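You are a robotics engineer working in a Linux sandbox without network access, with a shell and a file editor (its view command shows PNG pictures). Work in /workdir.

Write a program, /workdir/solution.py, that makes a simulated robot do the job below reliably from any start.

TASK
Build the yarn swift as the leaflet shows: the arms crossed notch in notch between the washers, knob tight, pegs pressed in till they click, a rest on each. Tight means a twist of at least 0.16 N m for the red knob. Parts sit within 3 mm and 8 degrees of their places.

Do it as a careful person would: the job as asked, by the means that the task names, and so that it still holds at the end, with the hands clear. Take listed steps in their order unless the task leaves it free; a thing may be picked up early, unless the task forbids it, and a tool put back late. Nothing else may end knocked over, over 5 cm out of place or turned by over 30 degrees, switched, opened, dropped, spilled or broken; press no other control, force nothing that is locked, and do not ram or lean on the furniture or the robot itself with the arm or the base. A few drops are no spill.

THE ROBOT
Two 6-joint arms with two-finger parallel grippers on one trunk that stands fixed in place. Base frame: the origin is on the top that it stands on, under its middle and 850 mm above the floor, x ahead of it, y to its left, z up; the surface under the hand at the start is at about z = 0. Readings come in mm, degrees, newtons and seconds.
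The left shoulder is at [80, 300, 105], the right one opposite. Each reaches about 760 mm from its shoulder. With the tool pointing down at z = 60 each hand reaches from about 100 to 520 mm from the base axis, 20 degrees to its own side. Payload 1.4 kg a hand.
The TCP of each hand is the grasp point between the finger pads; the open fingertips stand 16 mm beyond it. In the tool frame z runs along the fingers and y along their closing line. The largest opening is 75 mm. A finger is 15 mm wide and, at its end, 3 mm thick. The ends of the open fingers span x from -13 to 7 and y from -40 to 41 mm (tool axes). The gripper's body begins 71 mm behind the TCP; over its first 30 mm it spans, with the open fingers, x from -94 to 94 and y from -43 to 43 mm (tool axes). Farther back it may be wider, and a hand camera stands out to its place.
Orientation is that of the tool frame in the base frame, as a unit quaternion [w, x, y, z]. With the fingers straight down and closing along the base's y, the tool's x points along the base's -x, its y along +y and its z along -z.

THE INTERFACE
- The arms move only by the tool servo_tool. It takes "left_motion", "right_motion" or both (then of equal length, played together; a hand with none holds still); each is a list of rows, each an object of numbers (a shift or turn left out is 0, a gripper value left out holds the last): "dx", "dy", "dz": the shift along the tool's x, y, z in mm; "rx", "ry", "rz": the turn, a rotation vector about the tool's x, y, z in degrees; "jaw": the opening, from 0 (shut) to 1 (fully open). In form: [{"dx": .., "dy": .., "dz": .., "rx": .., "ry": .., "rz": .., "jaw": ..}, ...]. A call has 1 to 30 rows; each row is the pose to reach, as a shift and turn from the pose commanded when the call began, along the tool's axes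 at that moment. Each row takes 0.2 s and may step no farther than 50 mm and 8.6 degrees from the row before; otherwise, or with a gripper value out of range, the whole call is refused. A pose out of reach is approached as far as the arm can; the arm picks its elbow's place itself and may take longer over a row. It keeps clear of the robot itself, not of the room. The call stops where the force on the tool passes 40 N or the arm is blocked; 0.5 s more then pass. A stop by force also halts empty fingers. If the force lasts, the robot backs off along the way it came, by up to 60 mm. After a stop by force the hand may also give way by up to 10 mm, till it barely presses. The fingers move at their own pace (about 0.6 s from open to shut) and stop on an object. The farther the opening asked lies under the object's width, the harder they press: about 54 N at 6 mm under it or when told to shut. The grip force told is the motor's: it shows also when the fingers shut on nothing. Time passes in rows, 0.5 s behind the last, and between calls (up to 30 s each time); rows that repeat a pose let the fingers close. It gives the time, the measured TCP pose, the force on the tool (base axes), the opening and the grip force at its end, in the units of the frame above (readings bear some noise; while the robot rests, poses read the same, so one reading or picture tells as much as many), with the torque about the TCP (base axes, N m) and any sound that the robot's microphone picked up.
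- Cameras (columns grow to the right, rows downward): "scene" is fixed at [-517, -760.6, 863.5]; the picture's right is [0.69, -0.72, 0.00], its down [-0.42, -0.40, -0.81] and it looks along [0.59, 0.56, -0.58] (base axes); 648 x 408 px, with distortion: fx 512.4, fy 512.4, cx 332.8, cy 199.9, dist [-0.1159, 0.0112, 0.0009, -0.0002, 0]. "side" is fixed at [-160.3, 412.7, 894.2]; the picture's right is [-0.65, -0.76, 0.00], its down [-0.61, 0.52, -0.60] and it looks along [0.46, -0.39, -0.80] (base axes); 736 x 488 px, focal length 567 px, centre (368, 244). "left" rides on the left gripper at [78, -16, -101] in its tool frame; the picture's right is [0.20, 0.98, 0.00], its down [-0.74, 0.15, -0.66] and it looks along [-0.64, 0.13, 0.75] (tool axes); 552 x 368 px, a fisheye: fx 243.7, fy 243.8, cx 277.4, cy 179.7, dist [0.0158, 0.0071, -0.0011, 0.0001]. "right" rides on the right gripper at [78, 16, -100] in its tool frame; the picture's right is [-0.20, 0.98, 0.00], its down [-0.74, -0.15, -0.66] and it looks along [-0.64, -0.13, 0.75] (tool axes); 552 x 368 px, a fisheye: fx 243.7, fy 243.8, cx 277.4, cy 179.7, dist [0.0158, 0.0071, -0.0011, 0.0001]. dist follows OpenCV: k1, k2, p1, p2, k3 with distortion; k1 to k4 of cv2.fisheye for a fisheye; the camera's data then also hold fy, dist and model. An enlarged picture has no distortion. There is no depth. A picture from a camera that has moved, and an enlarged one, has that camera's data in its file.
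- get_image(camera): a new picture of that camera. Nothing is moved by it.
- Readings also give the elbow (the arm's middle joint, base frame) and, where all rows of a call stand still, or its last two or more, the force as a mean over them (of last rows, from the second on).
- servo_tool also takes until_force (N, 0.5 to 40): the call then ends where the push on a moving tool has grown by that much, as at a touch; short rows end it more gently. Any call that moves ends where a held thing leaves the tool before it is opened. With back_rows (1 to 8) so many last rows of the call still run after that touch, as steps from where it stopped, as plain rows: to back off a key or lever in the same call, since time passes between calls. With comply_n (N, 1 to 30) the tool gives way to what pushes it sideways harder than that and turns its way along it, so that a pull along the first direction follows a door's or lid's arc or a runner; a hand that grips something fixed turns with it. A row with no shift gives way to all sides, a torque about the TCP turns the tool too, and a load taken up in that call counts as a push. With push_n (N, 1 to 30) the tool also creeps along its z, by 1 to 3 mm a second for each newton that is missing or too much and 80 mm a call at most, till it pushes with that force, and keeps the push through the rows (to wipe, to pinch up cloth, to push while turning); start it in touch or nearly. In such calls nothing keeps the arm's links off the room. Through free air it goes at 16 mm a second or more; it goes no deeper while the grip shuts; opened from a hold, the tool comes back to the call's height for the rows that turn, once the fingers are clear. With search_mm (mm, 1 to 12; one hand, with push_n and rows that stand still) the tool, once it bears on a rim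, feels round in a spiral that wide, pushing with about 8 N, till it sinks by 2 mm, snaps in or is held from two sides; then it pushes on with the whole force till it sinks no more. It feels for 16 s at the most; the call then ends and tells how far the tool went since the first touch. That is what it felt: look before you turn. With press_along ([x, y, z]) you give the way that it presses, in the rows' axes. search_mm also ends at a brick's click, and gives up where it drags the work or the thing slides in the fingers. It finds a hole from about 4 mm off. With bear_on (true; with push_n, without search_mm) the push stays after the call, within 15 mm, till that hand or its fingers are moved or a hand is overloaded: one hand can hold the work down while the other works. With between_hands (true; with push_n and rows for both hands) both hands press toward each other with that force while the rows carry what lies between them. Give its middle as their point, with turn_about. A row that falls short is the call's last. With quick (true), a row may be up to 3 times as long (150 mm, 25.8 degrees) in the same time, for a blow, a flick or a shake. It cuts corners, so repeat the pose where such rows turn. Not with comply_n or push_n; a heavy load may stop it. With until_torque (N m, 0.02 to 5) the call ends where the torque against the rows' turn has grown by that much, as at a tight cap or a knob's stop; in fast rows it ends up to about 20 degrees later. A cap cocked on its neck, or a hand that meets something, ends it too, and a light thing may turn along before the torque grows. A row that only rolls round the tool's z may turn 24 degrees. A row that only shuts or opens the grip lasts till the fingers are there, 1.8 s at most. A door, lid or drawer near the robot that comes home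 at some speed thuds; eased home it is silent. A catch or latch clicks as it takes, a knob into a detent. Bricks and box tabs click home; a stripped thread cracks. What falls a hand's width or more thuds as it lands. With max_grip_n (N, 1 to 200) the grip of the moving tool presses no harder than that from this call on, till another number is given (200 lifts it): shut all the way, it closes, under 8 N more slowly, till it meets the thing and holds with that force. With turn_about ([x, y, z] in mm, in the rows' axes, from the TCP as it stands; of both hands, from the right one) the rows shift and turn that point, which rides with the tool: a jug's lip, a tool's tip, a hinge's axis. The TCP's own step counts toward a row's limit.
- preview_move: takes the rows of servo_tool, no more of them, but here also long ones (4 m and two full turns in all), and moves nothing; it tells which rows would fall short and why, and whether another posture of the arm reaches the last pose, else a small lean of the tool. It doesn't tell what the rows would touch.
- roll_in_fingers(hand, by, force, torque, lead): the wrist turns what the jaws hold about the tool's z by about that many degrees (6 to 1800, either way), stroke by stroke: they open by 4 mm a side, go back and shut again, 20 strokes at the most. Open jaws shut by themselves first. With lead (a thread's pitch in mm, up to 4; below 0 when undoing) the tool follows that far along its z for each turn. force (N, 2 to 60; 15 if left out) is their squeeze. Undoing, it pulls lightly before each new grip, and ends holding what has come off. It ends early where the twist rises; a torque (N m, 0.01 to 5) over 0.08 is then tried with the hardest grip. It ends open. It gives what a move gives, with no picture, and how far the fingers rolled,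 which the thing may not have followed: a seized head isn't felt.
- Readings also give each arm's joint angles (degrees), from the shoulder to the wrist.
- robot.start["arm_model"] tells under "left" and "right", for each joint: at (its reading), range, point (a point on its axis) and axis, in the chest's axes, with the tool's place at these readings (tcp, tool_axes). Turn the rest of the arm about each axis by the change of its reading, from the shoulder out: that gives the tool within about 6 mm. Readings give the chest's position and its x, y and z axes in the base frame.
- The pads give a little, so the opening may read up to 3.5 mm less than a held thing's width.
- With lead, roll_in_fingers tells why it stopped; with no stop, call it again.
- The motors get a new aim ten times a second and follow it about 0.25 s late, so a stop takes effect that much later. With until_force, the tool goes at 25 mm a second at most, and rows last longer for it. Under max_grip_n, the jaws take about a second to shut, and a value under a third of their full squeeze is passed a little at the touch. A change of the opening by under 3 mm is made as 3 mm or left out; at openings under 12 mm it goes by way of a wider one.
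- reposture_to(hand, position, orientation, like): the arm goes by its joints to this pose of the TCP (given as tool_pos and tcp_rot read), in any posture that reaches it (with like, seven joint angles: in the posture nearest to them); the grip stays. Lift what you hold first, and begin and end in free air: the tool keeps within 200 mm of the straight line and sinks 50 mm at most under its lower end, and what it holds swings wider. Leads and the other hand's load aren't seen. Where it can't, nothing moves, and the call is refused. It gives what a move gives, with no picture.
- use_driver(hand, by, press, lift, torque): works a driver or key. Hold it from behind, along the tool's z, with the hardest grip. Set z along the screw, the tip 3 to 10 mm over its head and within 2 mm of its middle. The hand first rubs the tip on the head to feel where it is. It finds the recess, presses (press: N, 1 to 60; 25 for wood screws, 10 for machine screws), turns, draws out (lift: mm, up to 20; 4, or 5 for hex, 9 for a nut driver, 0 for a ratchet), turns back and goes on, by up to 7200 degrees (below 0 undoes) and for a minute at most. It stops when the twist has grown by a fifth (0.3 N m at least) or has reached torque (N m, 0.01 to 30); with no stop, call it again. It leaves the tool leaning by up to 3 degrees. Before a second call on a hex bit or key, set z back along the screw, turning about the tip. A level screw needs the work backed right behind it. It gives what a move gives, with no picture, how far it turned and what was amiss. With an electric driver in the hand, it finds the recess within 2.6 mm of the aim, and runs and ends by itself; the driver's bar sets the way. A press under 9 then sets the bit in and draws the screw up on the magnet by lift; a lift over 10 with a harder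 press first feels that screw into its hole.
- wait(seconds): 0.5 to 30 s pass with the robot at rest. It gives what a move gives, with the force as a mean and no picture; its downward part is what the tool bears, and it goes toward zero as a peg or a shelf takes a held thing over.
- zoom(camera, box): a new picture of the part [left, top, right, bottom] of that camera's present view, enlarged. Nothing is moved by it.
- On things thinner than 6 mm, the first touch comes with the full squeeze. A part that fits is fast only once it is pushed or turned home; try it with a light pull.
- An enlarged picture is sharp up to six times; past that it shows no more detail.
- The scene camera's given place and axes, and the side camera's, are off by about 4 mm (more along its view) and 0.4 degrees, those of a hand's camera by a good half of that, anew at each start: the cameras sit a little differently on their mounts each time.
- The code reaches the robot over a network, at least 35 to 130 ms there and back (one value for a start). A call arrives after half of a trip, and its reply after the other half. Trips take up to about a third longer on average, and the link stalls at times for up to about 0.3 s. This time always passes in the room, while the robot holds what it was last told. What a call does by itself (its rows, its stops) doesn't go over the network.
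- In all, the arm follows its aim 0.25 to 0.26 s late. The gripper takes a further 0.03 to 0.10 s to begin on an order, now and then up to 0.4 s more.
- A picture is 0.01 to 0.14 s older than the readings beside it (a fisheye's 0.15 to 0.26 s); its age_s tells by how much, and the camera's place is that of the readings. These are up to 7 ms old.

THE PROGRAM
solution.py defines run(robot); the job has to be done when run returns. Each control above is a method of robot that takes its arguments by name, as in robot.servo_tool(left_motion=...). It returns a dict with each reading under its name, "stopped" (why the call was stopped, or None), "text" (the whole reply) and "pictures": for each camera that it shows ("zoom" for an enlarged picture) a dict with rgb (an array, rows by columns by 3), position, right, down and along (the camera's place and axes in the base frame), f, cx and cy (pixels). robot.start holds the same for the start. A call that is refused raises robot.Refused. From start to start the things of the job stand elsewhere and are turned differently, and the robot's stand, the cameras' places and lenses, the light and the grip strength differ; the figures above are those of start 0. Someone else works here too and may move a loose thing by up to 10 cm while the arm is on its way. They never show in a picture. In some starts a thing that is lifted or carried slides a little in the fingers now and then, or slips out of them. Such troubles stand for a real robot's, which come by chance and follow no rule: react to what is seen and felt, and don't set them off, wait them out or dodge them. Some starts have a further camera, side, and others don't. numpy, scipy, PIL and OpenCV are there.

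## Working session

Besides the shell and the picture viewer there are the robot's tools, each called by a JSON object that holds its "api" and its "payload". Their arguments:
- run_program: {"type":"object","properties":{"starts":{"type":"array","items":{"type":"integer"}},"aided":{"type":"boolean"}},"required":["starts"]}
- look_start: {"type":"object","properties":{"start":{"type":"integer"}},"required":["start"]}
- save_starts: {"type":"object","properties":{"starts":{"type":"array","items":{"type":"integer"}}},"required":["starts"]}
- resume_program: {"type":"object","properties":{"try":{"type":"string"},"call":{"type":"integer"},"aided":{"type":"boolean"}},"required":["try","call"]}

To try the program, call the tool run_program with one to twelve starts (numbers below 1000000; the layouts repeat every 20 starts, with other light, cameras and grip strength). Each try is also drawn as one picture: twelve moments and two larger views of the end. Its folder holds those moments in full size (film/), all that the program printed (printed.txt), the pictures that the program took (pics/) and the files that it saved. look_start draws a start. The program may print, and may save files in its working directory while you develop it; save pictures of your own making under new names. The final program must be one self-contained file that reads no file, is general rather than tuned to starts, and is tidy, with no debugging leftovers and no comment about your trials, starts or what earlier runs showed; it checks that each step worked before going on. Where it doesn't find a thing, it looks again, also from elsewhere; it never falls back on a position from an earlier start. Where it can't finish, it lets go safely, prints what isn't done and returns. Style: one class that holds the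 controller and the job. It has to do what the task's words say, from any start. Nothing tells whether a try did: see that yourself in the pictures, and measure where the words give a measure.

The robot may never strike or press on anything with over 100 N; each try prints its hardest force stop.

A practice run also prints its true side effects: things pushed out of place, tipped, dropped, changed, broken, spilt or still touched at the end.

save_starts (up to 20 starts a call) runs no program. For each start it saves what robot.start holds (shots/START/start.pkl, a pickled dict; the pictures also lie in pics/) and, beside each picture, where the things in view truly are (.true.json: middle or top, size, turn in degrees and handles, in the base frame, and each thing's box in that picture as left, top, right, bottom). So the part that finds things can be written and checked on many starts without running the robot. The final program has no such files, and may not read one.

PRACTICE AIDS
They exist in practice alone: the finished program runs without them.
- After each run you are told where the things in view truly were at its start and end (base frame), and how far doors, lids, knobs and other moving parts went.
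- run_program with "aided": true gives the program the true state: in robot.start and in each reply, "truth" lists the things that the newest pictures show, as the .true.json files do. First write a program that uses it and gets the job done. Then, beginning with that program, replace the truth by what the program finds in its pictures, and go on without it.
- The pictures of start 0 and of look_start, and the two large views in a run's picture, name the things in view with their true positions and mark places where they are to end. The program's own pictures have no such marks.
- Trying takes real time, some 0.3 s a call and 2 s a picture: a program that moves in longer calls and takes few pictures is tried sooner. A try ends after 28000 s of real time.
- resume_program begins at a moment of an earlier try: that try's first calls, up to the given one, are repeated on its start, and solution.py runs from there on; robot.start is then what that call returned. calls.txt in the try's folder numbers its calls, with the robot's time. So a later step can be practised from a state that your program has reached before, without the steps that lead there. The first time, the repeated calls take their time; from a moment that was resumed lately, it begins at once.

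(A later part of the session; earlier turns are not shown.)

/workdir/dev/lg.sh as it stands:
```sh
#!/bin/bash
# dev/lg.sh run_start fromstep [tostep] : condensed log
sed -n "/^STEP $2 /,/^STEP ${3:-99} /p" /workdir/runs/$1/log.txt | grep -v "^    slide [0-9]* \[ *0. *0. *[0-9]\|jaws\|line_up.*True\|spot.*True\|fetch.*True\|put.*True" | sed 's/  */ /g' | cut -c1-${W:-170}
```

{"api": "run_program", "payload": {"starts": [41,42,44,45,46,47,54,56,57,58], "aided": true}}

```text
start 41: the program ran to its end; ended at 1105 s after 555 calls; force stops 0; side effects: none; picture: runs/031_start41/film.png
truly, at the start (base frame, mm): swift base middle [285.0, -20.0, 50.0], turned 0.0 degrees; dark swift arm middle [320.0, 285.0, 17.0], turned -90.0 degrees; nylon washer middle [235.0, 375.0, 13.0], turned -90.0 degrees; yarn rest middle [265.0, -226.0, 16.0], turned -90.0 degrees; yarn rest middle [265.0, -290.0, 16.0], turned -90.0 degrees; pale swift arm middle [395.0, 285.0, 17.0], turned -90.0 degrees; nylon washer middle [223.0, 273.0, 13.0], turned -109.0 degrees; yarn rest middle [265.0, -354.0, 16.0], turned -90.0 degrees; yarn rest middle [265.0, -418.0, 16.0], turned -90.0 degrees; swift peg middle [345.0, -226.0, 67.0], turned -90.0 degrees; swift peg middle [345.0, -290.0, 67.0], turned -90.0 degrees; swift peg middle [345.0, -354.0, 67.0], turned -90.0 degrees; swift peg middle [345.0, -418.0, 67.0], turned -90.0 degrees; red knob middle [235.0, 195.0, 20.0], turned -90.0 degrees; peg board middle [305.0, -322.0, 14.0], turned -90.0 degrees; arm board middle [305.0, 285.0, 4.0], turned -90.0 degrees
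truly, at the end (base frame, mm): swift base middle [285.0, -20.0, 50.0], turned 0.0 degrees; dark swift arm middle [286.0, -20.0, 68.0], turned 173.0 degrees; nylon washer middle [285.0, -20.0, 81.0], turned 73.0 degrees; yarn rest middle [275.0, -133.0, 84.0], turned -55.0 degrees; yarn rest middle [398.0, -34.0, 85.0], turned -44.0 degrees; pale swift arm middle [286.0, -20.0, 68.0], turned -96.0 degrees; nylon washer middle [285.0, -19.0, 55.0], turned -39.0 degrees; yarn rest middle [175.0, -6.0, 85.0], turned 29.0 degrees; yarn rest middle [298.0, 91.0, 86.0], turned 24.0 degrees; swift peg middle [275.0, -133.0, 115.0], turned -16.0 degrees; swift peg middle [175.0, -7.0, 116.0], turned -87.0 degrees; swift peg middle [398.0, -34.0, 116.0], turned 93.0 degrees; swift peg middle [297.0, 91.0, 116.0], turned -161.0 degrees; red knob middle [285.0, -20.0, 98.0], turned -139.0 degrees; arm board middle [305.0, 285.0, 4.0], turned -90.0 degrees; peg board middle [305.0, -322.0, 14.0], turned -90.0 degrees
truly, parts that move: eyelet press ram slides from 0 (shut) to 22 (open) mm: -0 at the start, -0 to -0 on the way, -0 at the end; work table second drawer slides from 0 (shut) to 296 (open) mm: 0 at the start, 0 to 0 on the way, 0 at the end; eyelet press lever turns from 0 (shut) to 50 (open) degrees: -0 at the start, -0 to -0 on the way, -0 at the end
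calls 555 steps 14 real 2724

start 42: the program ran to its end; ended at 1192 s after 575 calls; force stops 0; side effects: none; picture: runs/031_start42/film.png
truly, at the start (base frame, mm): swift base middle [285.0, -20.0, 50.0], turned 0.0 degrees; dark swift arm middle [305.0, 289.0, 17.0], turned -90.0 degrees; nylon washer middle [235.0, 375.0, 13.0], turned -90.0 degrees; yarn rest middle [265.0, -226.0, 16.0], turned -90.0 degrees; yarn rest middle [265.0, -290.0, 16.0], turned -90.0 degrees; pale swift arm middle [395.0, 285.0, 17.0], turned -90.0 degrees; nylon washer middle [247.0, 277.0, 13.0], turned 148.0 degrees; yarn rest middle [265.0, -354.0, 16.0], turned -90.0 degrees; yarn rest middle [275.0, -418.0, 16.0], turned -94.0 degrees; swift peg middle [345.0, -226.0, 67.0], turned -90.0 degrees; swift peg middle [345.0, -290.0, 67.0], turned -90.0 degrees; swift peg middle [345.0, -354.0, 67.0], turned -90.0 degrees; swift peg middle [345.0, -418.0, 67.0], turned -90.0 degrees; red knob middle [235.0, 195.0, 20.0], turned -90.0 degrees; peg board middle [305.0, -322.0, 14.0], turned -90.0 degrees; arm board middle [305.0, 285.0, 4.0], turned -90.0 degrees
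truly, at the end (base frame, mm): swift base middle [285.0, -20.0, 50.0], turned 0.0 degrees; dark swift arm middle [285.0, -20.0, 68.0], turned 113.0 degrees; nylon washer middle [285.0, -20.0, 81.0], turned 11.0 degrees; yarn rest middle [180.0, -63.0, 84.0], turned -119.0 degrees; yarn rest middle [241.0, 82.0, 85.0], turned -124.0 degrees; pale swift arm middle [285.0, -20.0, 68.0], turned -158.0 degrees; yarn rest middle [329.0, -123.0, 85.0], turned -19.0 degrees; yarn rest middle [389.0, 22.0, 86.0], turned -36.0 degrees; swift peg middle [388.0, 22.0, 116.0], turned 87.0 degrees; swift peg middle [240.0, 83.0, 116.0], turned -160.0 degrees; swift peg middle [329.0, -123.0, 116.0], turned 27.0 degrees; swift peg middle [180.0, -63.0, 115.0], turned -40.0 degrees; red knob middle [285.0, -20.0, 98.0], turned -140.0 degrees; arm board middle [305.0, 285.0, 4.0], turned -90.0 degrees; peg board middle [305.0, -322.0, 14.0], turned -90.0 degrees; ball of yarn middle [280.0, 530.0, 30.0], turned 90.0 degrees
truly, parts that move: eyelet press ram slides from 0 (shut) to 22 (open) mm: -0 at the start, -0 to -0 on the way, -0 at the end; work table second drawer slides from 0 (shut) to 296 (open) mm: 0 at the start, 0 to 0 on the way, 0 at the end; eyelet press lever turns from 0 (shut) to 50 (open) degrees: -0 at the start, -0 to -0 on the way, -0 at the end; parcel scale tare button slides from 0 (shut) to 2 (open) mm: -0 at the start, -0 to -0 on the way, -0 at the end
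calls 575 steps 14 real 2882

start 44: the program ran to its end; ended at 1252 s after 611 calls; force stops 0; side effects: none; picture: runs/031_start44/film.png
truly, at the start (base frame, mm): swift base middle [274.0, -35.0, 50.0], turned 8.0 degrees; dark swift arm middle [320.0, 285.0, 17.0], turned -90.0 degrees; nylon washer middle [235.0, 375.0, 13.0], turned -90.0 degrees; yarn rest middle [247.0, -214.0, 16.0], turned 102.0 degrees; yarn rest middle [247.0, -292.0, 16.0], turned -21.0 degrees; pale swift arm middle [395.0, 285.0, 17.0], turned -90.0 degrees; nylon washer middle [235.0, 285.0, 13.0], turned -90.0 degrees; yarn rest middle [265.0, -354.0, 16.0], turned -90.0 degrees; yarn rest middle [265.0, -418.0, 16.0], turned -90.0 degrees; swift peg middle [345.0, -226.0, 67.0], turned -90.0 degrees; swift peg middle [345.0, -290.0, 67.0], turned -90.0 degrees; swift peg middle [345.0, -354.0, 67.0], turned -90.0 degrees; swift peg middle [345.0, -418.0, 67.0], turned -90.0 degrees; red knob middle [218.0, 197.0, 20.0], turned -171.0 degrees; peg board middle [305.0, -322.0, 14.0], turned -90.0 degrees; arm board middle [305.0, 285.0, 4.0], turned -90.0 degrees
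truly, at the end (base frame, mm): swift base middle [274.0, -35.0, 50.0], turned 8.0 degrees; dark swift arm middle [273.0, -35.0, 68.0], turned 28.0 degrees; nylon washer middle [274.0, -35.0, 82.0], turned -74.0 degrees; yarn rest middle [221.0, 65.0, 84.0], turned 24.0 degrees; yarn rest middle [372.0, 18.0, 85.0], turned -55.0 degrees; pale swift arm middle [274.0, -35.0, 68.0], turned 118.0 degrees; nylon washer middle [274.0, -35.0, 55.0], turned -134.0 degrees; yarn rest middle [175.0, -89.0, 85.0], turned -91.0 degrees; yarn rest middle [327.0, -134.0, 86.0], turned -25.0 degrees; swift peg middle [327.0, -133.0, 116.0], turned 21.0 degrees; swift peg middle [372.0, 18.0, 116.0], turned 121.0 degrees; swift peg middle [175.0, -88.0, 116.0], turned -42.0 degrees; swift peg middle [221.0, 65.0, 115.0], turned -129.0 degrees; red knob middle [274.0, -35.0, 98.0], turned 135.0 degrees; peg board middle [305.0, -322.0, 14.0], turned -90.0 degrees; arm board middle [305.0, 285.0, 4.0], turned -90.0 degrees
truly, parts that move: eyelet press ram slides from 0 (shut) to 22 (open) mm: -0 at the start, -0 to -0 on the way, -0 at the end; work table second drawer slides from 0 (shut) to 296 (open) mm: 0 at the start, 0 to 0 on the way, 0 at the end; eyelet press lever turns from 0 (shut) to 50 (open) degrees: -0 at the start, -0 to -0 on the way, -0 at the end
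calls 611 steps 14 real 3076

start 45: the program ran to its end; ended at 1172 s after 562 calls; force stops 0; side effects: none; picture: runs/031_start45/film.png
truly, at the start (base frame, mm): swift base middle [285.0, -20.0, 50.0], turned 0.0 degrees; dark swift arm middle [321.0, 285.0, 17.0], turned -89.0 degrees; nylon washer middle [225.0, 352.0, 13.0], turned 27.0 degrees; yarn rest middle [284.0, -227.0, 16.0], turned -5.0 degrees; yarn rest middle [265.0, -290.0, 16.0], turned -90.0 degrees; pale swift arm middle [396.0, 286.0, 17.0], turned -89.0 degrees; nylon washer middle [236.0, 284.0, 13.0], turned -89.0 degrees; yarn rest middle [265.0, -354.0, 16.0], turned -90.0 degrees; yarn rest middle [280.0, -434.0, 16.0], turned -134.0 degrees; swift peg middle [345.0, -226.0, 67.0], turned -90.0 degrees; swift peg middle [345.0, -290.0, 67.0], turned -90.0 degrees; swift peg middle [345.0, -354.0, 67.0], turned -90.0 degrees; swift peg middle [345.0, -418.0, 67.0], turned -90.0 degrees; red knob middle [237.0, 194.0, 20.0], turned -89.0 degrees; arm board middle [306.0, 285.0, 4.0], turned -89.0 degrees; peg board middle [305.0, -322.0, 14.0], turned -90.0 degrees
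truly, at the end (base frame, mm): swift base middle [341.0, 10.0, 50.0], turned -3.0 degrees; dark swift arm middle [340.0, 11.0, 68.0], turned 110.0 degrees; nylon washer middle [341.0, 11.0, 82.0], turned 120.0 degrees; yarn rest middle [234.0, -26.0, 84.0], turned -36.0 degrees; yarn rest middle [302.0, 115.0, 85.0], turned -129.0 degrees; pale swift arm middle [340.0, 11.0, 68.0], turned -161.0 degrees; nylon washer middle [341.0, 11.0, 55.0], turned -68.0 degrees; yarn rest middle [379.0, -94.0, 85.0], turned -28.0 degrees; yarn rest middle [447.0, 46.0, 86.0], turned -72.0 degrees; swift peg middle [446.0, 46.0, 116.0], turned 92.0 degrees; swift peg middle [302.0, 116.0, 117.0], turned -159.0 degrees; swift peg middle [379.0, -95.0, 116.0], turned 25.0 degrees; swift peg middle [233.0, -26.0, 115.0], turned -56.0 degrees; red knob middle [341.0, 10.0, 98.0], turned -135.0 degrees; peg board middle [305.0, -322.0, 14.0], turned -90.0 degrees; arm board middle [306.0, 285.0, 4.0], turned -89.0 degrees
truly, parts that move: label printer power switch turns from -7 (shut) to 7 (open) degrees: -7 at the start, -7 to -7 on the way, -7 at the end; eyelet press ram slides from 0 (shut) to 22 (open) mm: -0 at the start, -0 to -0 on the way, -0 at the end; parcel scale tare button slides from 0 (shut) to 2 (open) mm: -0 at the start, -0 to -0 on the way, -0 at the end; work table second drawer slides from 0 (shut) to 296 (open) mm: 0 at the start, 0 to 0 on the way, 0 at the end; eyelet press lever turns from 0 (shut) to 50 (open) degrees: -0 at the start, -0 to -0 on the way, -0 at the end
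calls 562 steps 14 real 2808

start 46: the program ran to its end; ended at 1047 s after 537 calls; force stops 0; side effects: none; picture: runs/031_start46/film.png
truly, at the start (base frame, mm): swift base middle [285.0, -20.0, 50.0], turned 0.0 degrees; dark swift arm middle [321.0, 300.0, 17.0], turned -93.0 degrees; nylon washer middle [229.0, 340.0, 13.0], turned 113.0 degrees; yarn rest middle [265.0, -226.0, 16.0], turned -90.0 degrees; yarn rest middle [281.0, -296.0, 16.0], turned -177.0 degrees; pale swift arm middle [395.0, 285.0, 17.0], turned -90.0 degrees; nylon washer middle [235.0, 285.0, 13.0], turned -90.0 degrees; yarn rest middle [265.0, -354.0, 16.0], turned -90.0 degrees; yarn rest middle [265.0, -418.0, 16.0], turned -90.0 degrees; swift peg middle [345.0, -226.0, 67.0], turned -90.0 degrees; swift peg middle [345.0, -290.0, 67.0], turned -90.0 degrees; swift peg middle [345.0, -354.0, 67.0], turned -90.0 degrees; swift peg middle [345.0, -418.0, 67.0], turned -90.0 degrees; red knob middle [235.0, 195.0, 20.0], turned -90.0 degrees; peg board middle [305.0, -322.0, 14.0], turned -90.0 degrees; arm board middle [305.0, 285.0, 4.0], turned -90.0 degrees
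truly, at the end (base frame, mm): swift base middle [285.0, -20.0, 50.0], turned 0.0 degrees; dark swift arm middle [285.0, -20.0, 68.0], turned -8.0 degrees; nylon washer middle [285.0, -20.0, 82.0], turned -72.0 degrees; yarn rest middle [271.0, -132.0, 84.0], turned -17.0 degrees; yarn rest middle [397.0, -36.0, 85.0], turned -124.0 degrees; pale swift arm middle [286.0, -20.0, 68.0], turned -98.0 degrees; nylon washer middle [285.0, -20.0, 55.0], turned 11.0 degrees; yarn rest middle [175.0, -4.0, 85.0], turned -22.0 degrees; yarn rest middle [301.0, 91.0, 86.0], turned 15.0 degrees; swift peg middle [174.0, -4.0, 116.0], turned -122.0 degrees; swift peg middle [300.0, 91.0, 117.0], turned 176.0 degrees; swift peg middle [397.0, -37.0, 116.0], turned 82.0 degrees; swift peg middle [271.0, -133.0, 115.0], turned 7.0 degrees; red knob middle [285.0, -20.0, 98.0], turned -138.0 degrees; arm board middle [305.0, 285.0, 4.0], turned -90.0 degrees; peg board middle [305.0, -322.0, 14.0], turned -90.0 degrees
truly, parts that move: eyelet press ram slides from 0 (shut) to 22 (open) mm: -0 at the start, -0 to -0 on the way, -0 at the end; work table second drawer slides from 0 (shut) to 296 (open) mm: 0 at the start, 0 to 0 on the way, 0 at the end
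calls 537 steps 14 real 2506

start 47: the program ran to its end; ended at 1101 s after 538 calls; force stops 0; side effects: none; picture: runs/031_start47/film.png
truly, at the start (base frame, mm): swift base middle [275.0, -21.0, 50.0], turned -1.0 degrees; dark swift arm middle [320.0, 285.0, 17.0], turned -90.0 degrees; nylon washer middle [230.0, 348.0, 13.0], turned 2.0 degrees; yarn rest middle [265.0, -226.0, 16.0], turned -90.0 degrees; yarn rest middle [265.0, -290.0, 16.0], turned -90.0 degrees; pale swift arm middle [395.0, 285.0, 17.0], turned -90.0 degrees; nylon washer middle [235.0, 285.0, 13.0], turned -90.0 degrees; yarn rest middle [265.0, -354.0, 16.0], turned -90.0 degrees; yarn rest middle [265.0, -418.0, 16.0], turned -90.0 degrees; swift peg middle [345.0, -226.0, 67.0], turned -90.0 degrees; swift peg middle [345.0, -290.0, 67.0], turned -90.0 degrees; swift peg middle [345.0, -354.0, 67.0], turned -90.0 degrees; swift peg middle [345.0, -418.0, 67.0], turned -90.0 degrees; red knob middle [222.0, 184.0, 20.0], turned -123.0 degrees; peg board middle [305.0, -322.0, 14.0], turned -90.0 degrees; arm board middle [305.0, 285.0, 4.0], turned -90.0 degrees
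truly, at the end (base frame, mm): swift base middle [274.0, -21.0, 50.0], turned -2.0 degrees; dark swift arm middle [275.0, -21.0, 68.0], turned 175.0 degrees; nylon washer middle [274.0, -21.0, 82.0], turned 178.0 degrees; yarn rest middle [267.0, -134.0, 84.0], turned -55.0 degrees; yarn rest middle [387.0, -30.0, 85.0], turned -49.0 degrees; pale swift arm middle [275.0, -21.0, 68.0], turned -94.0 degrees; nylon washer middle [274.0, -20.0, 55.0], turned -23.0 degrees; yarn rest middle [163.0, -11.0, 85.0], turned 41.0 degrees; yarn rest middle [283.0, 91.0, 86.0], turned 34.0 degrees; swift peg middle [283.0, 91.0, 117.0], turned 159.0 degrees; swift peg middle [163.0, -11.0, 116.0], turned -97.0 degrees; swift peg middle [267.0, -134.0, 116.0], turned 6.0 degrees; swift peg middle [387.0, -31.0, 116.0], turned 112.0 degrees; red knob middle [274.0, -21.0, 98.0], turned -170.0 degrees; arm board middle [305.0, 285.0, 4.0], turned -90.0 degrees; peg board middle [305.0, -322.0, 14.0], turned -90.0 degrees
truly, parts that move: eyelet press ram slides from 0 (shut) to 22 (open) mm: -0 at the start, -0 to -0 on the way, -0 at the end; work table second drawer slides from 0 (shut) to 296 (open) mm: 0 at the start, 0 to 0 on the way, 0 at the end; eyelet press lever turns from 0 (shut) to 50 (open) degrees: -0 at the start, -0 to -0 on the way, -0 at the end
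calls 538 steps 14 real 2641

start 54: the program ran to its end; ended at 1991 s after 948 calls; force stops 0; side effects: none; picture: runs/031_start54/film.png
truly, at the start (base frame, mm): swift base middle [285.0, -20.0, 50.0], turned 0.0 degrees; dark swift arm middle [320.0, 285.0, 17.0], turned -90.0 degrees; nylon washer middle [242.0, 358.0, 13.0], turned -37.0 degrees; yarn rest middle [266.0, -227.0, 16.0], turned -91.0 degrees; yarn rest middle [264.0, -291.0, 16.0], turned -91.0 degrees; pale swift arm middle [395.0, 285.0, 17.0], turned -90.0 degrees; nylon washer middle [235.0, 285.0, 13.0], turned -90.0 degrees; yarn rest middle [263.0, -355.0, 16.0], turned -91.0 degrees; yarn rest middle [261.0, -419.0, 16.0], turned -91.0 degrees; swift peg middle [345.0, -229.0, 67.0], turned -91.0 degrees; swift peg middle [344.0, -292.0, 67.0], turned -91.0 degrees; swift peg middle [343.0, -356.0, 67.0], turned -91.0 degrees; swift peg middle [341.0, -420.0, 67.0], turned -91.0 degrees; red knob middle [224.0, 208.0, 20.0], turned -107.0 degrees; arm board middle [305.0, 285.0, 4.0], turned -90.0 degrees; peg board middle [303.0, -324.0, 14.0], turned -91.0 degrees
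truly, at the end (base frame, mm): swift base middle [279.0, -12.0, 50.0], turned -9.0 degrees; dark swift arm middle [279.0, -12.0, 68.0], turned -97.0 degrees; nylon washer middle [279.0, -12.0, 82.0], turned -140.0 degrees; yarn rest middle [390.0, -25.0, 84.0], turned 33.0 degrees; yarn rest middle [293.0, 99.0, 85.0], turned 34.0 degrees; pale swift arm middle [279.0, -12.0, 68.0], turned -7.0 degrees; nylon washer middle [278.0, -12.0, 55.0], turned -28.0 degrees; yarn rest middle [265.0, -123.0, 85.0], turned 128.0 degrees; yarn rest middle [168.0, 1.0, 86.0], turned 16.0 degrees; swift peg middle [294.0, 99.0, 116.0], turned 148.0 degrees; swift peg middle [265.0, -123.0, 116.0], turned -12.0 degrees; swift peg middle [391.0, -25.0, 115.0], turned 91.0 degrees; swift peg middle [168.0, 1.0, 116.0], turned -73.0 degrees; red knob middle [279.0, -12.0, 98.0], turned -179.0 degrees; peg board middle [303.0, -324.0, 14.0], turned -91.0 degrees; arm board middle [305.0, 285.0, 4.0], turned -90.0 degrees
truly, parts that move: eyelet press ram slides from 0 (shut) to 22 (open) mm: -0 at the start, -0 to -0 on the way, -0 at the end; parcel scale tare button slides from 0 (shut) to 2 (open) mm: -0 at the start, -0 to -0 on the way, -0 at the end; work table second drawer slides from 0 (shut) to 296 (open) mm: 0 at the start, 0 to 0 on the way, 0 at the end; eyelet press lever turns from 0 (shut) to 50 (open) degrees: -0 at the start, -0 to -0 on the way, -0 at the end
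calls 948 steps 18 real 4851

start 56: the program ran to its end; ended at 1174 s after 588 calls; force stops 0; side effects: none; picture: runs/031_start56/film.png
truly, at the start (base frame, mm): swift base middle [285.0, -20.0, 50.0], turned 0.0 degrees; dark swift arm middle [320.0, 285.0, 17.0], turned -90.0 degrees; nylon washer middle [235.0, 375.0, 13.0], turned -90.0 degrees; yarn rest middle [248.0, -236.0, 16.0], turned -83.0 degrees; yarn rest middle [257.0, -299.0, 16.0], turned -83.0 degrees; pale swift arm middle [395.0, 285.0, 17.0], turned -90.0 degrees; nylon washer middle [235.0, 285.0, 13.0], turned -90.0 degrees; yarn rest middle [265.0, -363.0, 16.0], turned -83.0 degrees; yarn rest middle [273.0, -426.0, 16.0], turned -83.0 degrees; swift peg middle [328.0, -225.0, 67.0], turned -83.0 degrees; swift peg middle [336.0, -289.0, 67.0], turned -83.0 degrees; swift peg middle [344.0, -352.0, 67.0], turned -83.0 degrees; swift peg middle [353.0, -416.0, 67.0], turned -83.0 degrees; red knob middle [235.0, 195.0, 20.0], turned -90.0 degrees; arm board middle [305.0, 285.0, 4.0], turned -90.0 degrees; peg board middle [301.0, -326.0, 14.0], turned -83.0 degrees
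truly, at the end (base frame, mm): swift base middle [285.0, -20.0, 50.0], turned 0.0 degrees; dark swift arm middle [286.0, -20.0, 68.0], turned 170.0 degrees; nylon washer middle [285.0, -20.0, 82.0], turned 67.0 degrees; yarn rest middle [266.0, -130.0, 84.0], turned -63.0 degrees; yarn rest middle [396.0, -40.0, 85.0], turned 39.0 degrees; pale swift arm middle [285.0, -20.0, 68.0], turned -100.0 degrees; nylon washer middle [285.0, -19.0, 55.0], turned -31.0 degrees; yarn rest middle [176.0, 0.0, 85.0], turned 35.0 degrees; yarn rest middle [305.0, 91.0, 86.0], turned 17.0 degrees; swift peg middle [266.0, -131.0, 116.0], turned -10.0 degrees; swift peg middle [175.0, 0.0, 117.0], turned -98.0 degrees; swift peg middle [396.0, -41.0, 116.0], turned 95.0 degrees; swift peg middle [305.0, 91.0, 117.0], turned -155.0 degrees; red knob middle [285.0, -20.0, 98.0], turned -136.0 degrees; arm board middle [305.0, 285.0, 4.0], turned -90.0 degrees; peg board middle [301.0, -326.0, 14.0], turned -83.0 degrees
truly, parts that move: label printer power switch turns from -7 (shut) to 7 (open) degrees: -7 at the start, -7 to -7 on the way, -7 at the end; eyelet press ram slides from 0 (shut) to 22 (open) mm: -0 at the start, -0 to -0 on the way, -0 at the end; work table second drawer slides from 0 (shut) to 296 (open) mm: 0 at the start, 0 to 0 on the way, 0 at the end; eyelet press lever turns from 0 (shut) to 50 (open) degrees: -0 at the start, -0 to -0 on the way, -0 at the end
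calls 588 steps 14 real 2867

start 57: the program ran to its end; ended at 1236 s after 604 calls; force stops 0; side effects: none; picture: runs/031_start57/film.png
truly, at the start (base frame, mm): swift base middle [285.0, -20.0, 50.0], turned 0.0 degrees; dark swift arm middle [320.0, 285.0, 17.0], turned -90.0 degrees; nylon washer middle [235.0, 375.0, 13.0], turned -90.0 degrees; yarn rest middle [265.0, -226.0, 16.0], turned -90.0 degrees; yarn rest middle [265.0, -290.0, 16.0], turned -90.0 degrees; pale swift arm middle [395.0, 285.0, 17.0], turned -90.0 degrees; nylon washer middle [218.0, 278.0, 13.0], turned -7.0 degrees; yarn rest middle [265.0, -354.0, 16.0], turned -90.0 degrees; yarn rest middle [265.0, -418.0, 16.0], turned -90.0 degrees; swift peg middle [345.0, -226.0, 67.0], turned -90.0 degrees; swift peg middle [345.0, -290.0, 67.0], turned -90.0 degrees; swift peg middle [345.0, -354.0, 67.0], turned -90.0 degrees; swift peg middle [345.0, -418.0, 67.0], turned -90.0 degrees; red knob middle [235.0, 195.0, 20.0], turned -90.0 degrees; peg board middle [305.0, -322.0, 14.0], turned -90.0 degrees; arm board middle [305.0, 285.0, 4.0], turned -90.0 degrees
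truly, at the end (base frame, mm): swift base middle [285.0, -20.0, 50.0], turned 0.0 degrees; dark swift arm middle [285.0, -20.0, 68.0], turned 164.0 degrees; nylon washer middle [284.0, -20.0, 81.0], turned 69.0 degrees; yarn rest middle [257.0, -129.0, 84.0], turned -59.0 degrees; yarn rest middle [394.0, -50.0, 85.0], turned -54.0 degrees; pale swift arm middle [285.0, -20.0, 68.0], turned -105.0 degrees; nylon washer middle [285.0, -20.0, 55.0], turned -35.0 degrees; yarn rest middle [177.0, 10.0, 85.0], turned 19.0 degrees; yarn rest middle [314.0, 88.0, 86.0], turned 17.0 degrees; swift peg middle [314.0, 88.0, 116.0], turned 134.0 degrees; swift peg middle [177.0, 10.0, 116.0], turned -105.0 degrees; swift peg middle [393.0, -51.0, 116.0], turned 86.0 degrees; swift peg middle [256.0, -130.0, 115.0], turned 12.0 degrees; red knob middle [285.0, -20.0, 98.0], turned -140.0 degrees; arm board middle [305.0, 285.0, 4.0], turned -90.0 degrees; peg board middle [305.0, -322.0, 14.0], turned -90.0 degrees
truly, parts that move: eyelet press ram slides from 0 (shut) to 22 (open) mm: -0 at the start, -0 to -0 on the way, -0 at the end; work table second drawer slides from 0 (shut) to 296 (open) mm: 0 at the start, 0 to 0 on the way, 0 at the end
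calls 604 steps 15 real 2941

start 58: the program ran to its end; ended at 1159 s after 577 calls; force stops 0; side effects: none; picture: runs/031_start58/film.png
truly, at the start (base frame, mm): swift base middle [278.0, -30.0, 50.0], turned 0.0 degrees; dark swift arm middle [320.0, 285.0, 17.0], turned -90.0 degrees; nylon washer middle [216.0, 351.0, 13.0], turned 5.0 degrees; yarn rest middle [249.0, -225.0, 16.0], turned -86.0 degrees; yarn rest middle [254.0, -289.0, 16.0], turned -86.0 degrees; pale swift arm middle [395.0, 285.0, 17.0], turned -90.0 degrees; nylon washer middle [235.0, 285.0, 13.0], turned -90.0 degrees; yarn rest middle [258.0, -352.0, 16.0], turned -86.0 degrees; yarn rest middle [263.0, -416.0, 16.0], turned -86.0 degrees; swift peg middle [329.0, -219.0, 67.0], turned -86.0 degrees; swift peg middle [333.0, -283.0, 67.0], turned -86.0 degrees; swift peg middle [338.0, -346.0, 67.0], turned -86.0 degrees; swift peg middle [343.0, -410.0, 67.0], turned -86.0 degrees; red knob middle [235.0, 195.0, 20.0], turned -90.0 degrees; arm board middle [305.0, 285.0, 4.0], turned -90.0 degrees; peg board middle [296.0, -317.0, 14.0], turned -86.0 degrees
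truly, at the end (base frame, mm): swift base middle [278.0, -30.0, 50.0], turned -1.0 degrees; dark swift arm middle [278.0, -30.0, 68.0], turned 173.0 degrees; nylon washer middle [278.0, -29.0, 55.0], turned -10.0 degrees; yarn rest middle [266.0, -142.0, 84.0], turned -65.0 degrees; yarn rest middle [390.0, -44.0, 85.0], turned 52.0 degrees; pale swift arm middle [278.0, -30.0, 68.0], turned -96.0 degrees; nylon washer middle [278.0, -30.0, 81.0], turned 94.0 degrees; yarn rest middle [168.0, -15.0, 85.0], turned 25.0 degrees; yarn rest middle [291.0, 82.0, 86.0], turned 27.0 degrees; swift peg middle [167.0, -16.0, 116.0], turned -110.0 degrees; swift peg middle [291.0, 81.0, 117.0], turned -179.0 degrees; swift peg middle [390.0, -45.0, 116.0], turned 87.0 degrees; swift peg middle [266.0, -142.0, 115.0], turned 18.0 degrees; red knob middle [278.0, -30.0, 98.0], turned -142.0 degrees; arm board middle [305.0, 285.0, 4.0], turned -90.0 degrees; peg board middle [296.0, -317.0, 14.0], turned -86.0 degrees
truly, parts that move: label printer power switch turns from -7 (shut) to 7 (open) degrees: -7 at the start, -7 to -7 on the way, -7 at the end; eyelet press ram slides from 0 (shut) to 22 (open) mm: -0 at the start, -0 to -0 on the way, -0 at the end; work table second drawer slides from 0 (shut) to 296 (open) mm: 0 at the start, 0 to 0 on the way, 0 at the end
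calls 577 steps 14 real 2722
```

```bash
cd /workdir
mkdir -p dev/bak031 && cp src/*.py dev/bak031/ && python3 dev/sum.py 031
```

```text
start41 |0was 59s |1dar wig wig wig 77s |2pal wig 57s |3was 48s |4kno 39s |5tig fin 194s |6peg IN6.3 @13 66s |7peg T60 IN9.0 @16 82s |8peg T60 T30 IN6.3 @13 84s |9peg T60 T45 IN10.8 @13 101s |10res 57s |11res T-30 77s |12res T60 78s |13res REMAINING [] t 1104.9 tw 0.34,0.37
start42 |0was wig 66s |1dar 57s |2pal wig wig 74s |3was wig wig 61s |4kno wig wig wig insert167F 79s |5tig 185s |6peg IN6.2 @16 74s |7peg T60 IN7.2 @16 87s |8peg T60 T45 IN3.8 @16 96s |9peg T90 IN7.2 @16 95s |10res 64s |11res T30 92s |12res T-60 86s |13res REMAINING [] t 1192.1 tw 0.32,0.35,0.37
start44 |0was wig wig 69s |1dar wig wig wig insert83F wig 120s |2pal wig 58s |3was 49s |4kno wig wig wig insert185F 88s |5tig 179s |6peg IN8.8 @13 59s |7peg T60 IN6.9 @16 83s |8peg T30 T75 out-16.4 insert413F IN7.9 @16 147s |9peg T90 IN10.8 @16 72s |10res 55s |11res T30 79s |12res T-60 77s |13res T-30 T-60 REMAINING [] t 1252.1 tw 0.33,0.37
start45 |0was wig wig 70s |1dar wig wig 65s |2pal wig 67s |3was 52s |4kno 44s |5tig fin 174s |6peg T-45 IN9.1 @13 81s |7peg T30 T60 IN8.1 @16 85s |8peg T30 T75 IN5.8 @16 88s |9peg T30 T60 IN9.0 @16 109s |10res 62s |11res T30 95s |12res T-60 90s |13res REMAINING [] t 1171.5 tw 0.37,0.65
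start46 |0was wig 61s |1dar 66s |2pal 51s |3was 44s |4kno wig wig wig insert159F 76s |5tig 179s |6peg IN6.9 @10 44s |7peg T60 IN11.1 @10 66s |8peg T30 T75 IN6.9 @16 89s |9peg T90 IN8.0 @16 75s |10res 54s |11res T-30 74s |12res T60 84s |13res REMAINING [] t 1046.5 tw 0.3,0.32,0.37,0.38
start47 |0was wig wig 84s |1dar 46s |2pal wig 66s |3was wig wig 58s |4kno 47s |5tig 183s |6peg IN3.3 @16 80s |7peg T60 IN6.4 @16 88s |8peg T60 T45 IN7.2 @10 96s |9peg T90 IN9.2 @13 68s |10res 52s |11res T-30 76s |12res T60 78s |13res REMAINING [] t 1100.8 tw 0.37,0.34
start54 |0was line_up24F fetch24F 19s |1was wig wig wig insert48F wig wig wig insert62F wig wig wig insert76F wig wig wig insert92F wig wig wig wig wig wig insert117F wig wig wig insert134F put134F put 289s |2was wig 58s |3dar wig 56s |4pal wig wig wig insert237F wig wig 105s |5was 50s |6kno wig wig wig insert314F wig wig wig insert330F wig wig wig insert348F wig wig wig insert361F wig wig wig insert376F wig wig wig insert391F put391F put 266s |7kno wig wig wig insert422F wig wig wig insert437F wig wig wig insert453F wig wig confirm475F 163s |8kno wig wig wig insert503F 88s |9tig fin 175s |10peg out-16.3 insert624F IN4.5 @16 93s |11peg T60 IN8.0 @16 91s |12peg T60 T45 IN6.6 @13 95s |13peg T90 out-0.9 insert768F IN1.1 @16 113s |14res 54s |15res T-30 76s |16res T60 81s |17res T30 T60 REMAINING [] t 1990.7 tw 0.34,0.35
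start56 |0was wig 54s |1dar wig wig 58s |2pal wig 75s |3was 44s |4kno wig wig wig insert165F wig wig wig insert181F wig wig 136s |5tig 175s |6peg out-17.9 insert307F IN8.7 @10 74s |7peg T60 IN8.7 @13 72s |8peg T60 T45 IN5.6 @16 81s |9peg T90 IN9.2 @13 95s |10res 57s |11res T-30 77s |12res T60 88s |13res REMAINING [] t 1173.6 tw 0.34,0.35
start57 |0was wig 64s |1dar line_up53F fetch53F 12s |2dar 53s |3pal wig wig 74s |4was wig wig 64s |5kno wig wig wig insert177F wig wig wig insert196F wig 140s |6tig 186s |7peg IN2.2 @16 56s |8peg T60 IN11.6 @16 88s |9peg T60 T30 IN7.8 @13 78s |10peg T60 T30 IN9.0 @16 112s |11res 59s |12res T-30 83s |13res T60 79s |14res REMAINING [] t 1235.7 tw 0.35,0.39
start58 |0was wig 60s |1dar wig wig wig 75s |2pal wig wig wig 70s |3was 55s |4kno wig wig wig insert191F 96s |5tig fin 178s |6peg IN8.0 @13 59s |7peg T60 IN7.7 @13 81s |8peg T30 T60 IN8.1 @13 78s |9peg T60 T45 IN10.0 @13 92s |10res 62s |11res T-30 78s |12res T60 74s |13res REMAINING [] t 1159.1 tw 0.4,0.6
```

View /workdir/runs/031_start41/film.png

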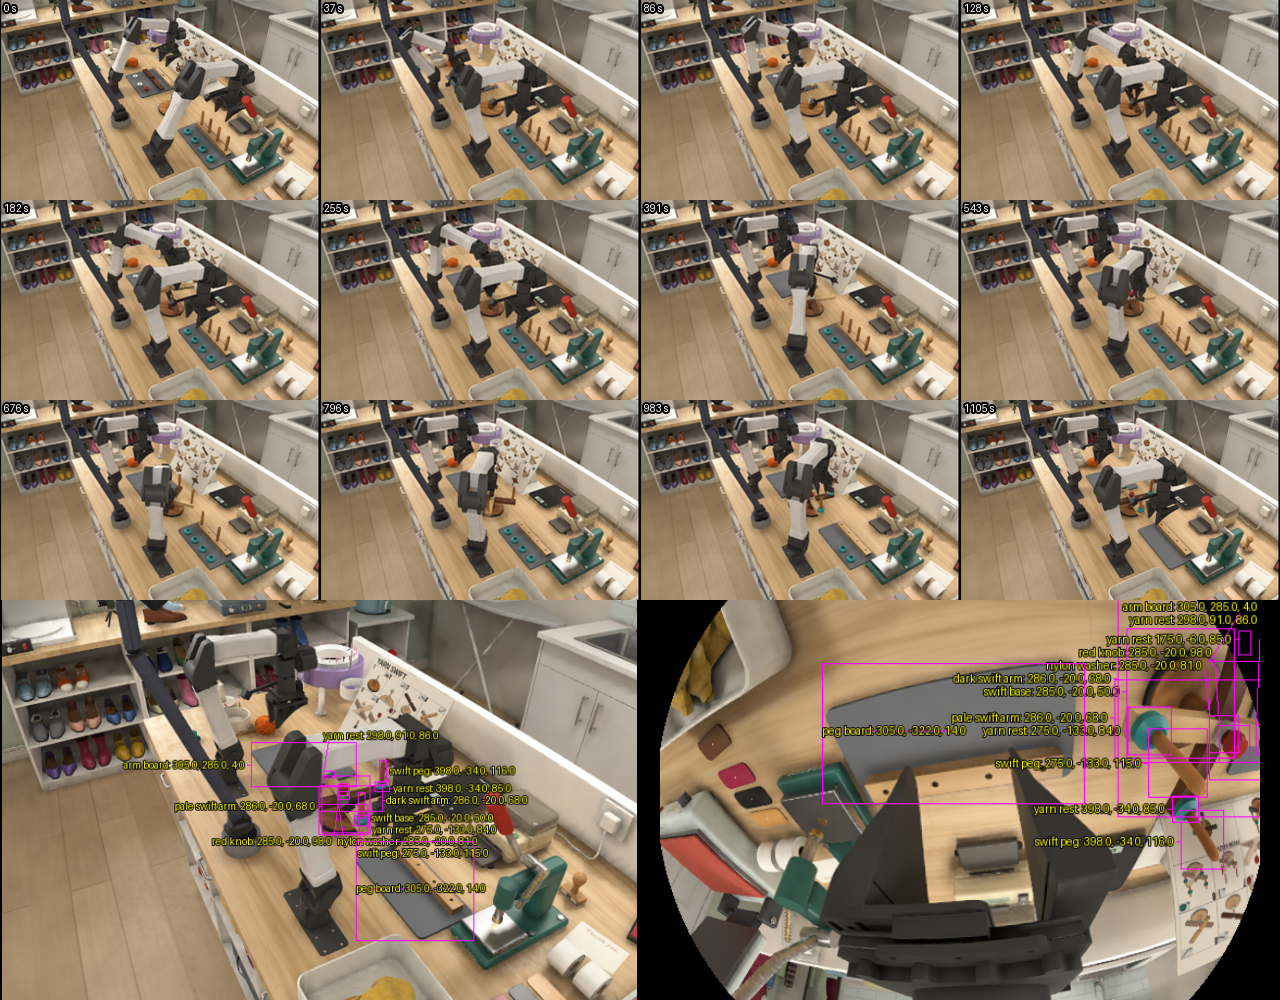

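```bash
cd /workdir && W=150 dev/lg.sh 031_start54 0 2 | head -70
```

```text
STEP 0 washer call 13 left 14 t 20.1
 plan washer 0.7 left [233.8 281.8 8.1] 25
 travel 14 left [229.9 279.6 66.1] yaw 30 lean 25 True err [-2. 0. -0.3]
 track 15 F 10 dar96/391 was91/122 was14/160[-8.2,-76.2,-0.4] kno99/189
 track 15 F 45 was92/161[-21.1,50.9,-0.4]
 track 15 F 6 dar96/391 was91/123 was92/160[-21.2,50.9,-0.4] kno99/189
 travel 16 left [244.6 250.8 66.1] yaw 44 lean 25 True err [-1.9 0.5 -1.2]
 track 17 F 10 dar98/419 was98/119 was2/150[-21.2,50.9,-0.4] kno92/189
 track 17 F 45 was91/37[-40.5,8.0,-0.4]
 track 17 F 6 dar97/419 was97/119 was92/39[-40.4,7.9,-0.4] kno92/189
 travel 18 left [224.7 208.7 66.1] yaw 29 lean 25 True err [-2. 2.8 -2.5]
 track 19 F 10 dar87/340 was92/53[-37.5,8.5,-0.5] kno93/191 bas71/76[-2.5,-3.0,0.6]
 settle 21 off 0.3 trim [-0.2 -0.3 -0.2 0. -0. -0. ]
 track 22 Z 4 was68/29[-33.4,13.7,-0.4]
 settle 23 off 0.2 trim [-0.2 -0.3 -0.2 0. -0. -0. ]
 track 24 Z 4 was0/0[-33.4,13.7,-0.4]
 line_up 24 False 
 fetch 24 False 
STEP 1 washer call 24 left 14 t 38.8
 plan washer 5.0 left [235.6 216.7 8.1] 25
 travel 25 left [231.9 214.2 66.1] yaw 34 lean 25 True err [ 0.3 -0.3 2.5]
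 track 26 F 10 dar87/353 was84/53[-35.9,11.3,-0.2] kno94/190
 settle 27 off 0.2 trim [-0.2 -0.3 -0.2 0. -0. -0. ]
 track 28 Z 4 was57/33[-36.6,12.5,-0.5]
 slide 29 [ 0. 0. -16.6] short 3.7 lat [-0.4 0.6] F [-2.3 -1.1 7.5] T [-0.05 -0.14 -0.02] w 49.8 0.1
 travel 33 left [279.5 -19.4 137.3] yaw -53 lean 25 True err [ 1.3 -0.5 2.4]
 track 34 F 10 *was24/126[14.1,-224.9,109.0] bas75/628[1.1,-1.3,0.5]
 track 34 F 45 *was32/102[14.1,-224.9,109.0]
 track 34 F 6 *was24/126[13.8,-224.2,108.9] bas74/627[0.7,-0.3,0.5]
 settle 36 off 0.5 trim [-0.2 -0.4 -0.2 -0.1 -0.1 0. ]
 track 37 Z 4 *was31/129[17.4,-223.2,98.5] bas80/511[3.7,0.6,0.5]
 settle 38 off 0.7 trim [-0.2 -0.4 -0.2 -0.1 -0.1 0. ]
 track 39 Z 4 *was19/129[20.3,-223.1,98.4] bas81/487[3.8,0.7,0.5]
 slide 40 [-0. 0.1 -6. ] short -0.6 lat [0.1 0.3] F [ 2.1 -4.3 1. ] T [0.13 0. 0.07] w 28.6 26.8
 slide 41 [-0. 0.1 -6. ] short 5.1 lat [ 0.4 -0.2] F [ 2.5 -5. 3.9] T [0.04 0. 0.1 ] w 28.6 26.5
 lower 41 False 
 wiggle 42 None 
 slide 43 [ 0. -0. -6.] short 7.8 lat [ 2.2 -1.1] F [ 2.1 -2.6 5.2] T [ 0.02 0.12 -0.07] w 28.6 26.6
 lower 43 False 
 wiggle 44 None 
 slide 45 [ 0. -0. -6.] short 7.2 lat [1.9 2.2] F [ 3.5 -2.6 5.7] T [ 0.12 0. -0.01] w 28.4 25.7
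 lower 45 False 
 wiggle 46 None 
 slide 47 [ 0. 0. -6.] short 9.1 lat [ 2. -2.6] F [ 0.4 -2.5 8.5] T [0.11 0.01 0.04] w 28.4 25.9
 lower 47 False 
 insert 48 False 
 travel 49 left [285.4 -15.6 137.3] yaw -53 lean 25 True err [ 0.5 -0.1 4.1]
 track 50 F 10 *was26/127[19.7,-222.3,112.9] bas75/614[2.0,1.3,0.4]
 track 50 F 45 *was27/101[19.7,-222.3,112.9]
 track 50 F 6 *was26/127[19.5,-222.1,112.9] bas74/615[1.9,1.5,0.4]
 settle 51 off 0.8 trim [-0.2 -0.4 -0.2 -0.1 -0.1 0. ]
 track 52 Z 4 *was21/125[18.0,-221.8,98.6] bas82/488[3.3,1.5,0.5]
 slide 53 [ 0.6 -0.1 -6. ] short -0.5 lat [ 0.5 -0.6] F [ 1.8 -4.2 1.4] T [0.03 0.03 0.03] w 28.4 25.4
 slide 54 [ 0.7 -0.1 -6. ] short 3.4 lat [-0.3 -0.2] F [-0.1 -2. 4.2] T [0.06 0.01 0.04] w 28.4 26.1
 slide 55 [ 0.3 -0. -6. ] short 9.1 lat [-0.4 -0.1] F [-0.8 -2.8 8.8] T [0.11 0.03 0.05] w 28.4 25.8
 lower 55 False 
 wiggle 56 None 
 slide 57 [ 0. -0. -6.] short 8.8 lat [ 3.8 -0.8] F [ 3.5 -1.9 5.4] T [ 0.1 0.07 -0.09] w 28.3 32.7
 lower 57 False 
 wiggle 58 None 
 slide 59 [ 0. -0. -6.] short 7.5 lat [3. 0.9] F [ 2.7 -3.4 5.5] T [ 0.12 0.01 -0.03] w 28.3 32.2
 lower 59 False 
 wiggle 60 None 
 slide 61 [ 0. 0. -6.] short 9.2 lat [ 2.6 -2.6] F [ 0.9 -2. 8.5] T [ 0.14 -0.04 0. ] w 28.3 32.1
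 lower 61 False 
 insert 62 False 
 travel 63 left [286.2 -15.4 137.3] yaw -53 lean 25 True err [-0.1 0.3 3.7]
 track 64 F 10 *was20/124[19.9,-221.8,112.5] bas76/617[2.3,2.3,0.4]
 track 64 F 45 *was24/101[19.9,-221.8,112.5]
 track 64 F 6 *was20/124[19.8,-221.7,112.5] bas74/613[2.2,2.4,0.4]
```

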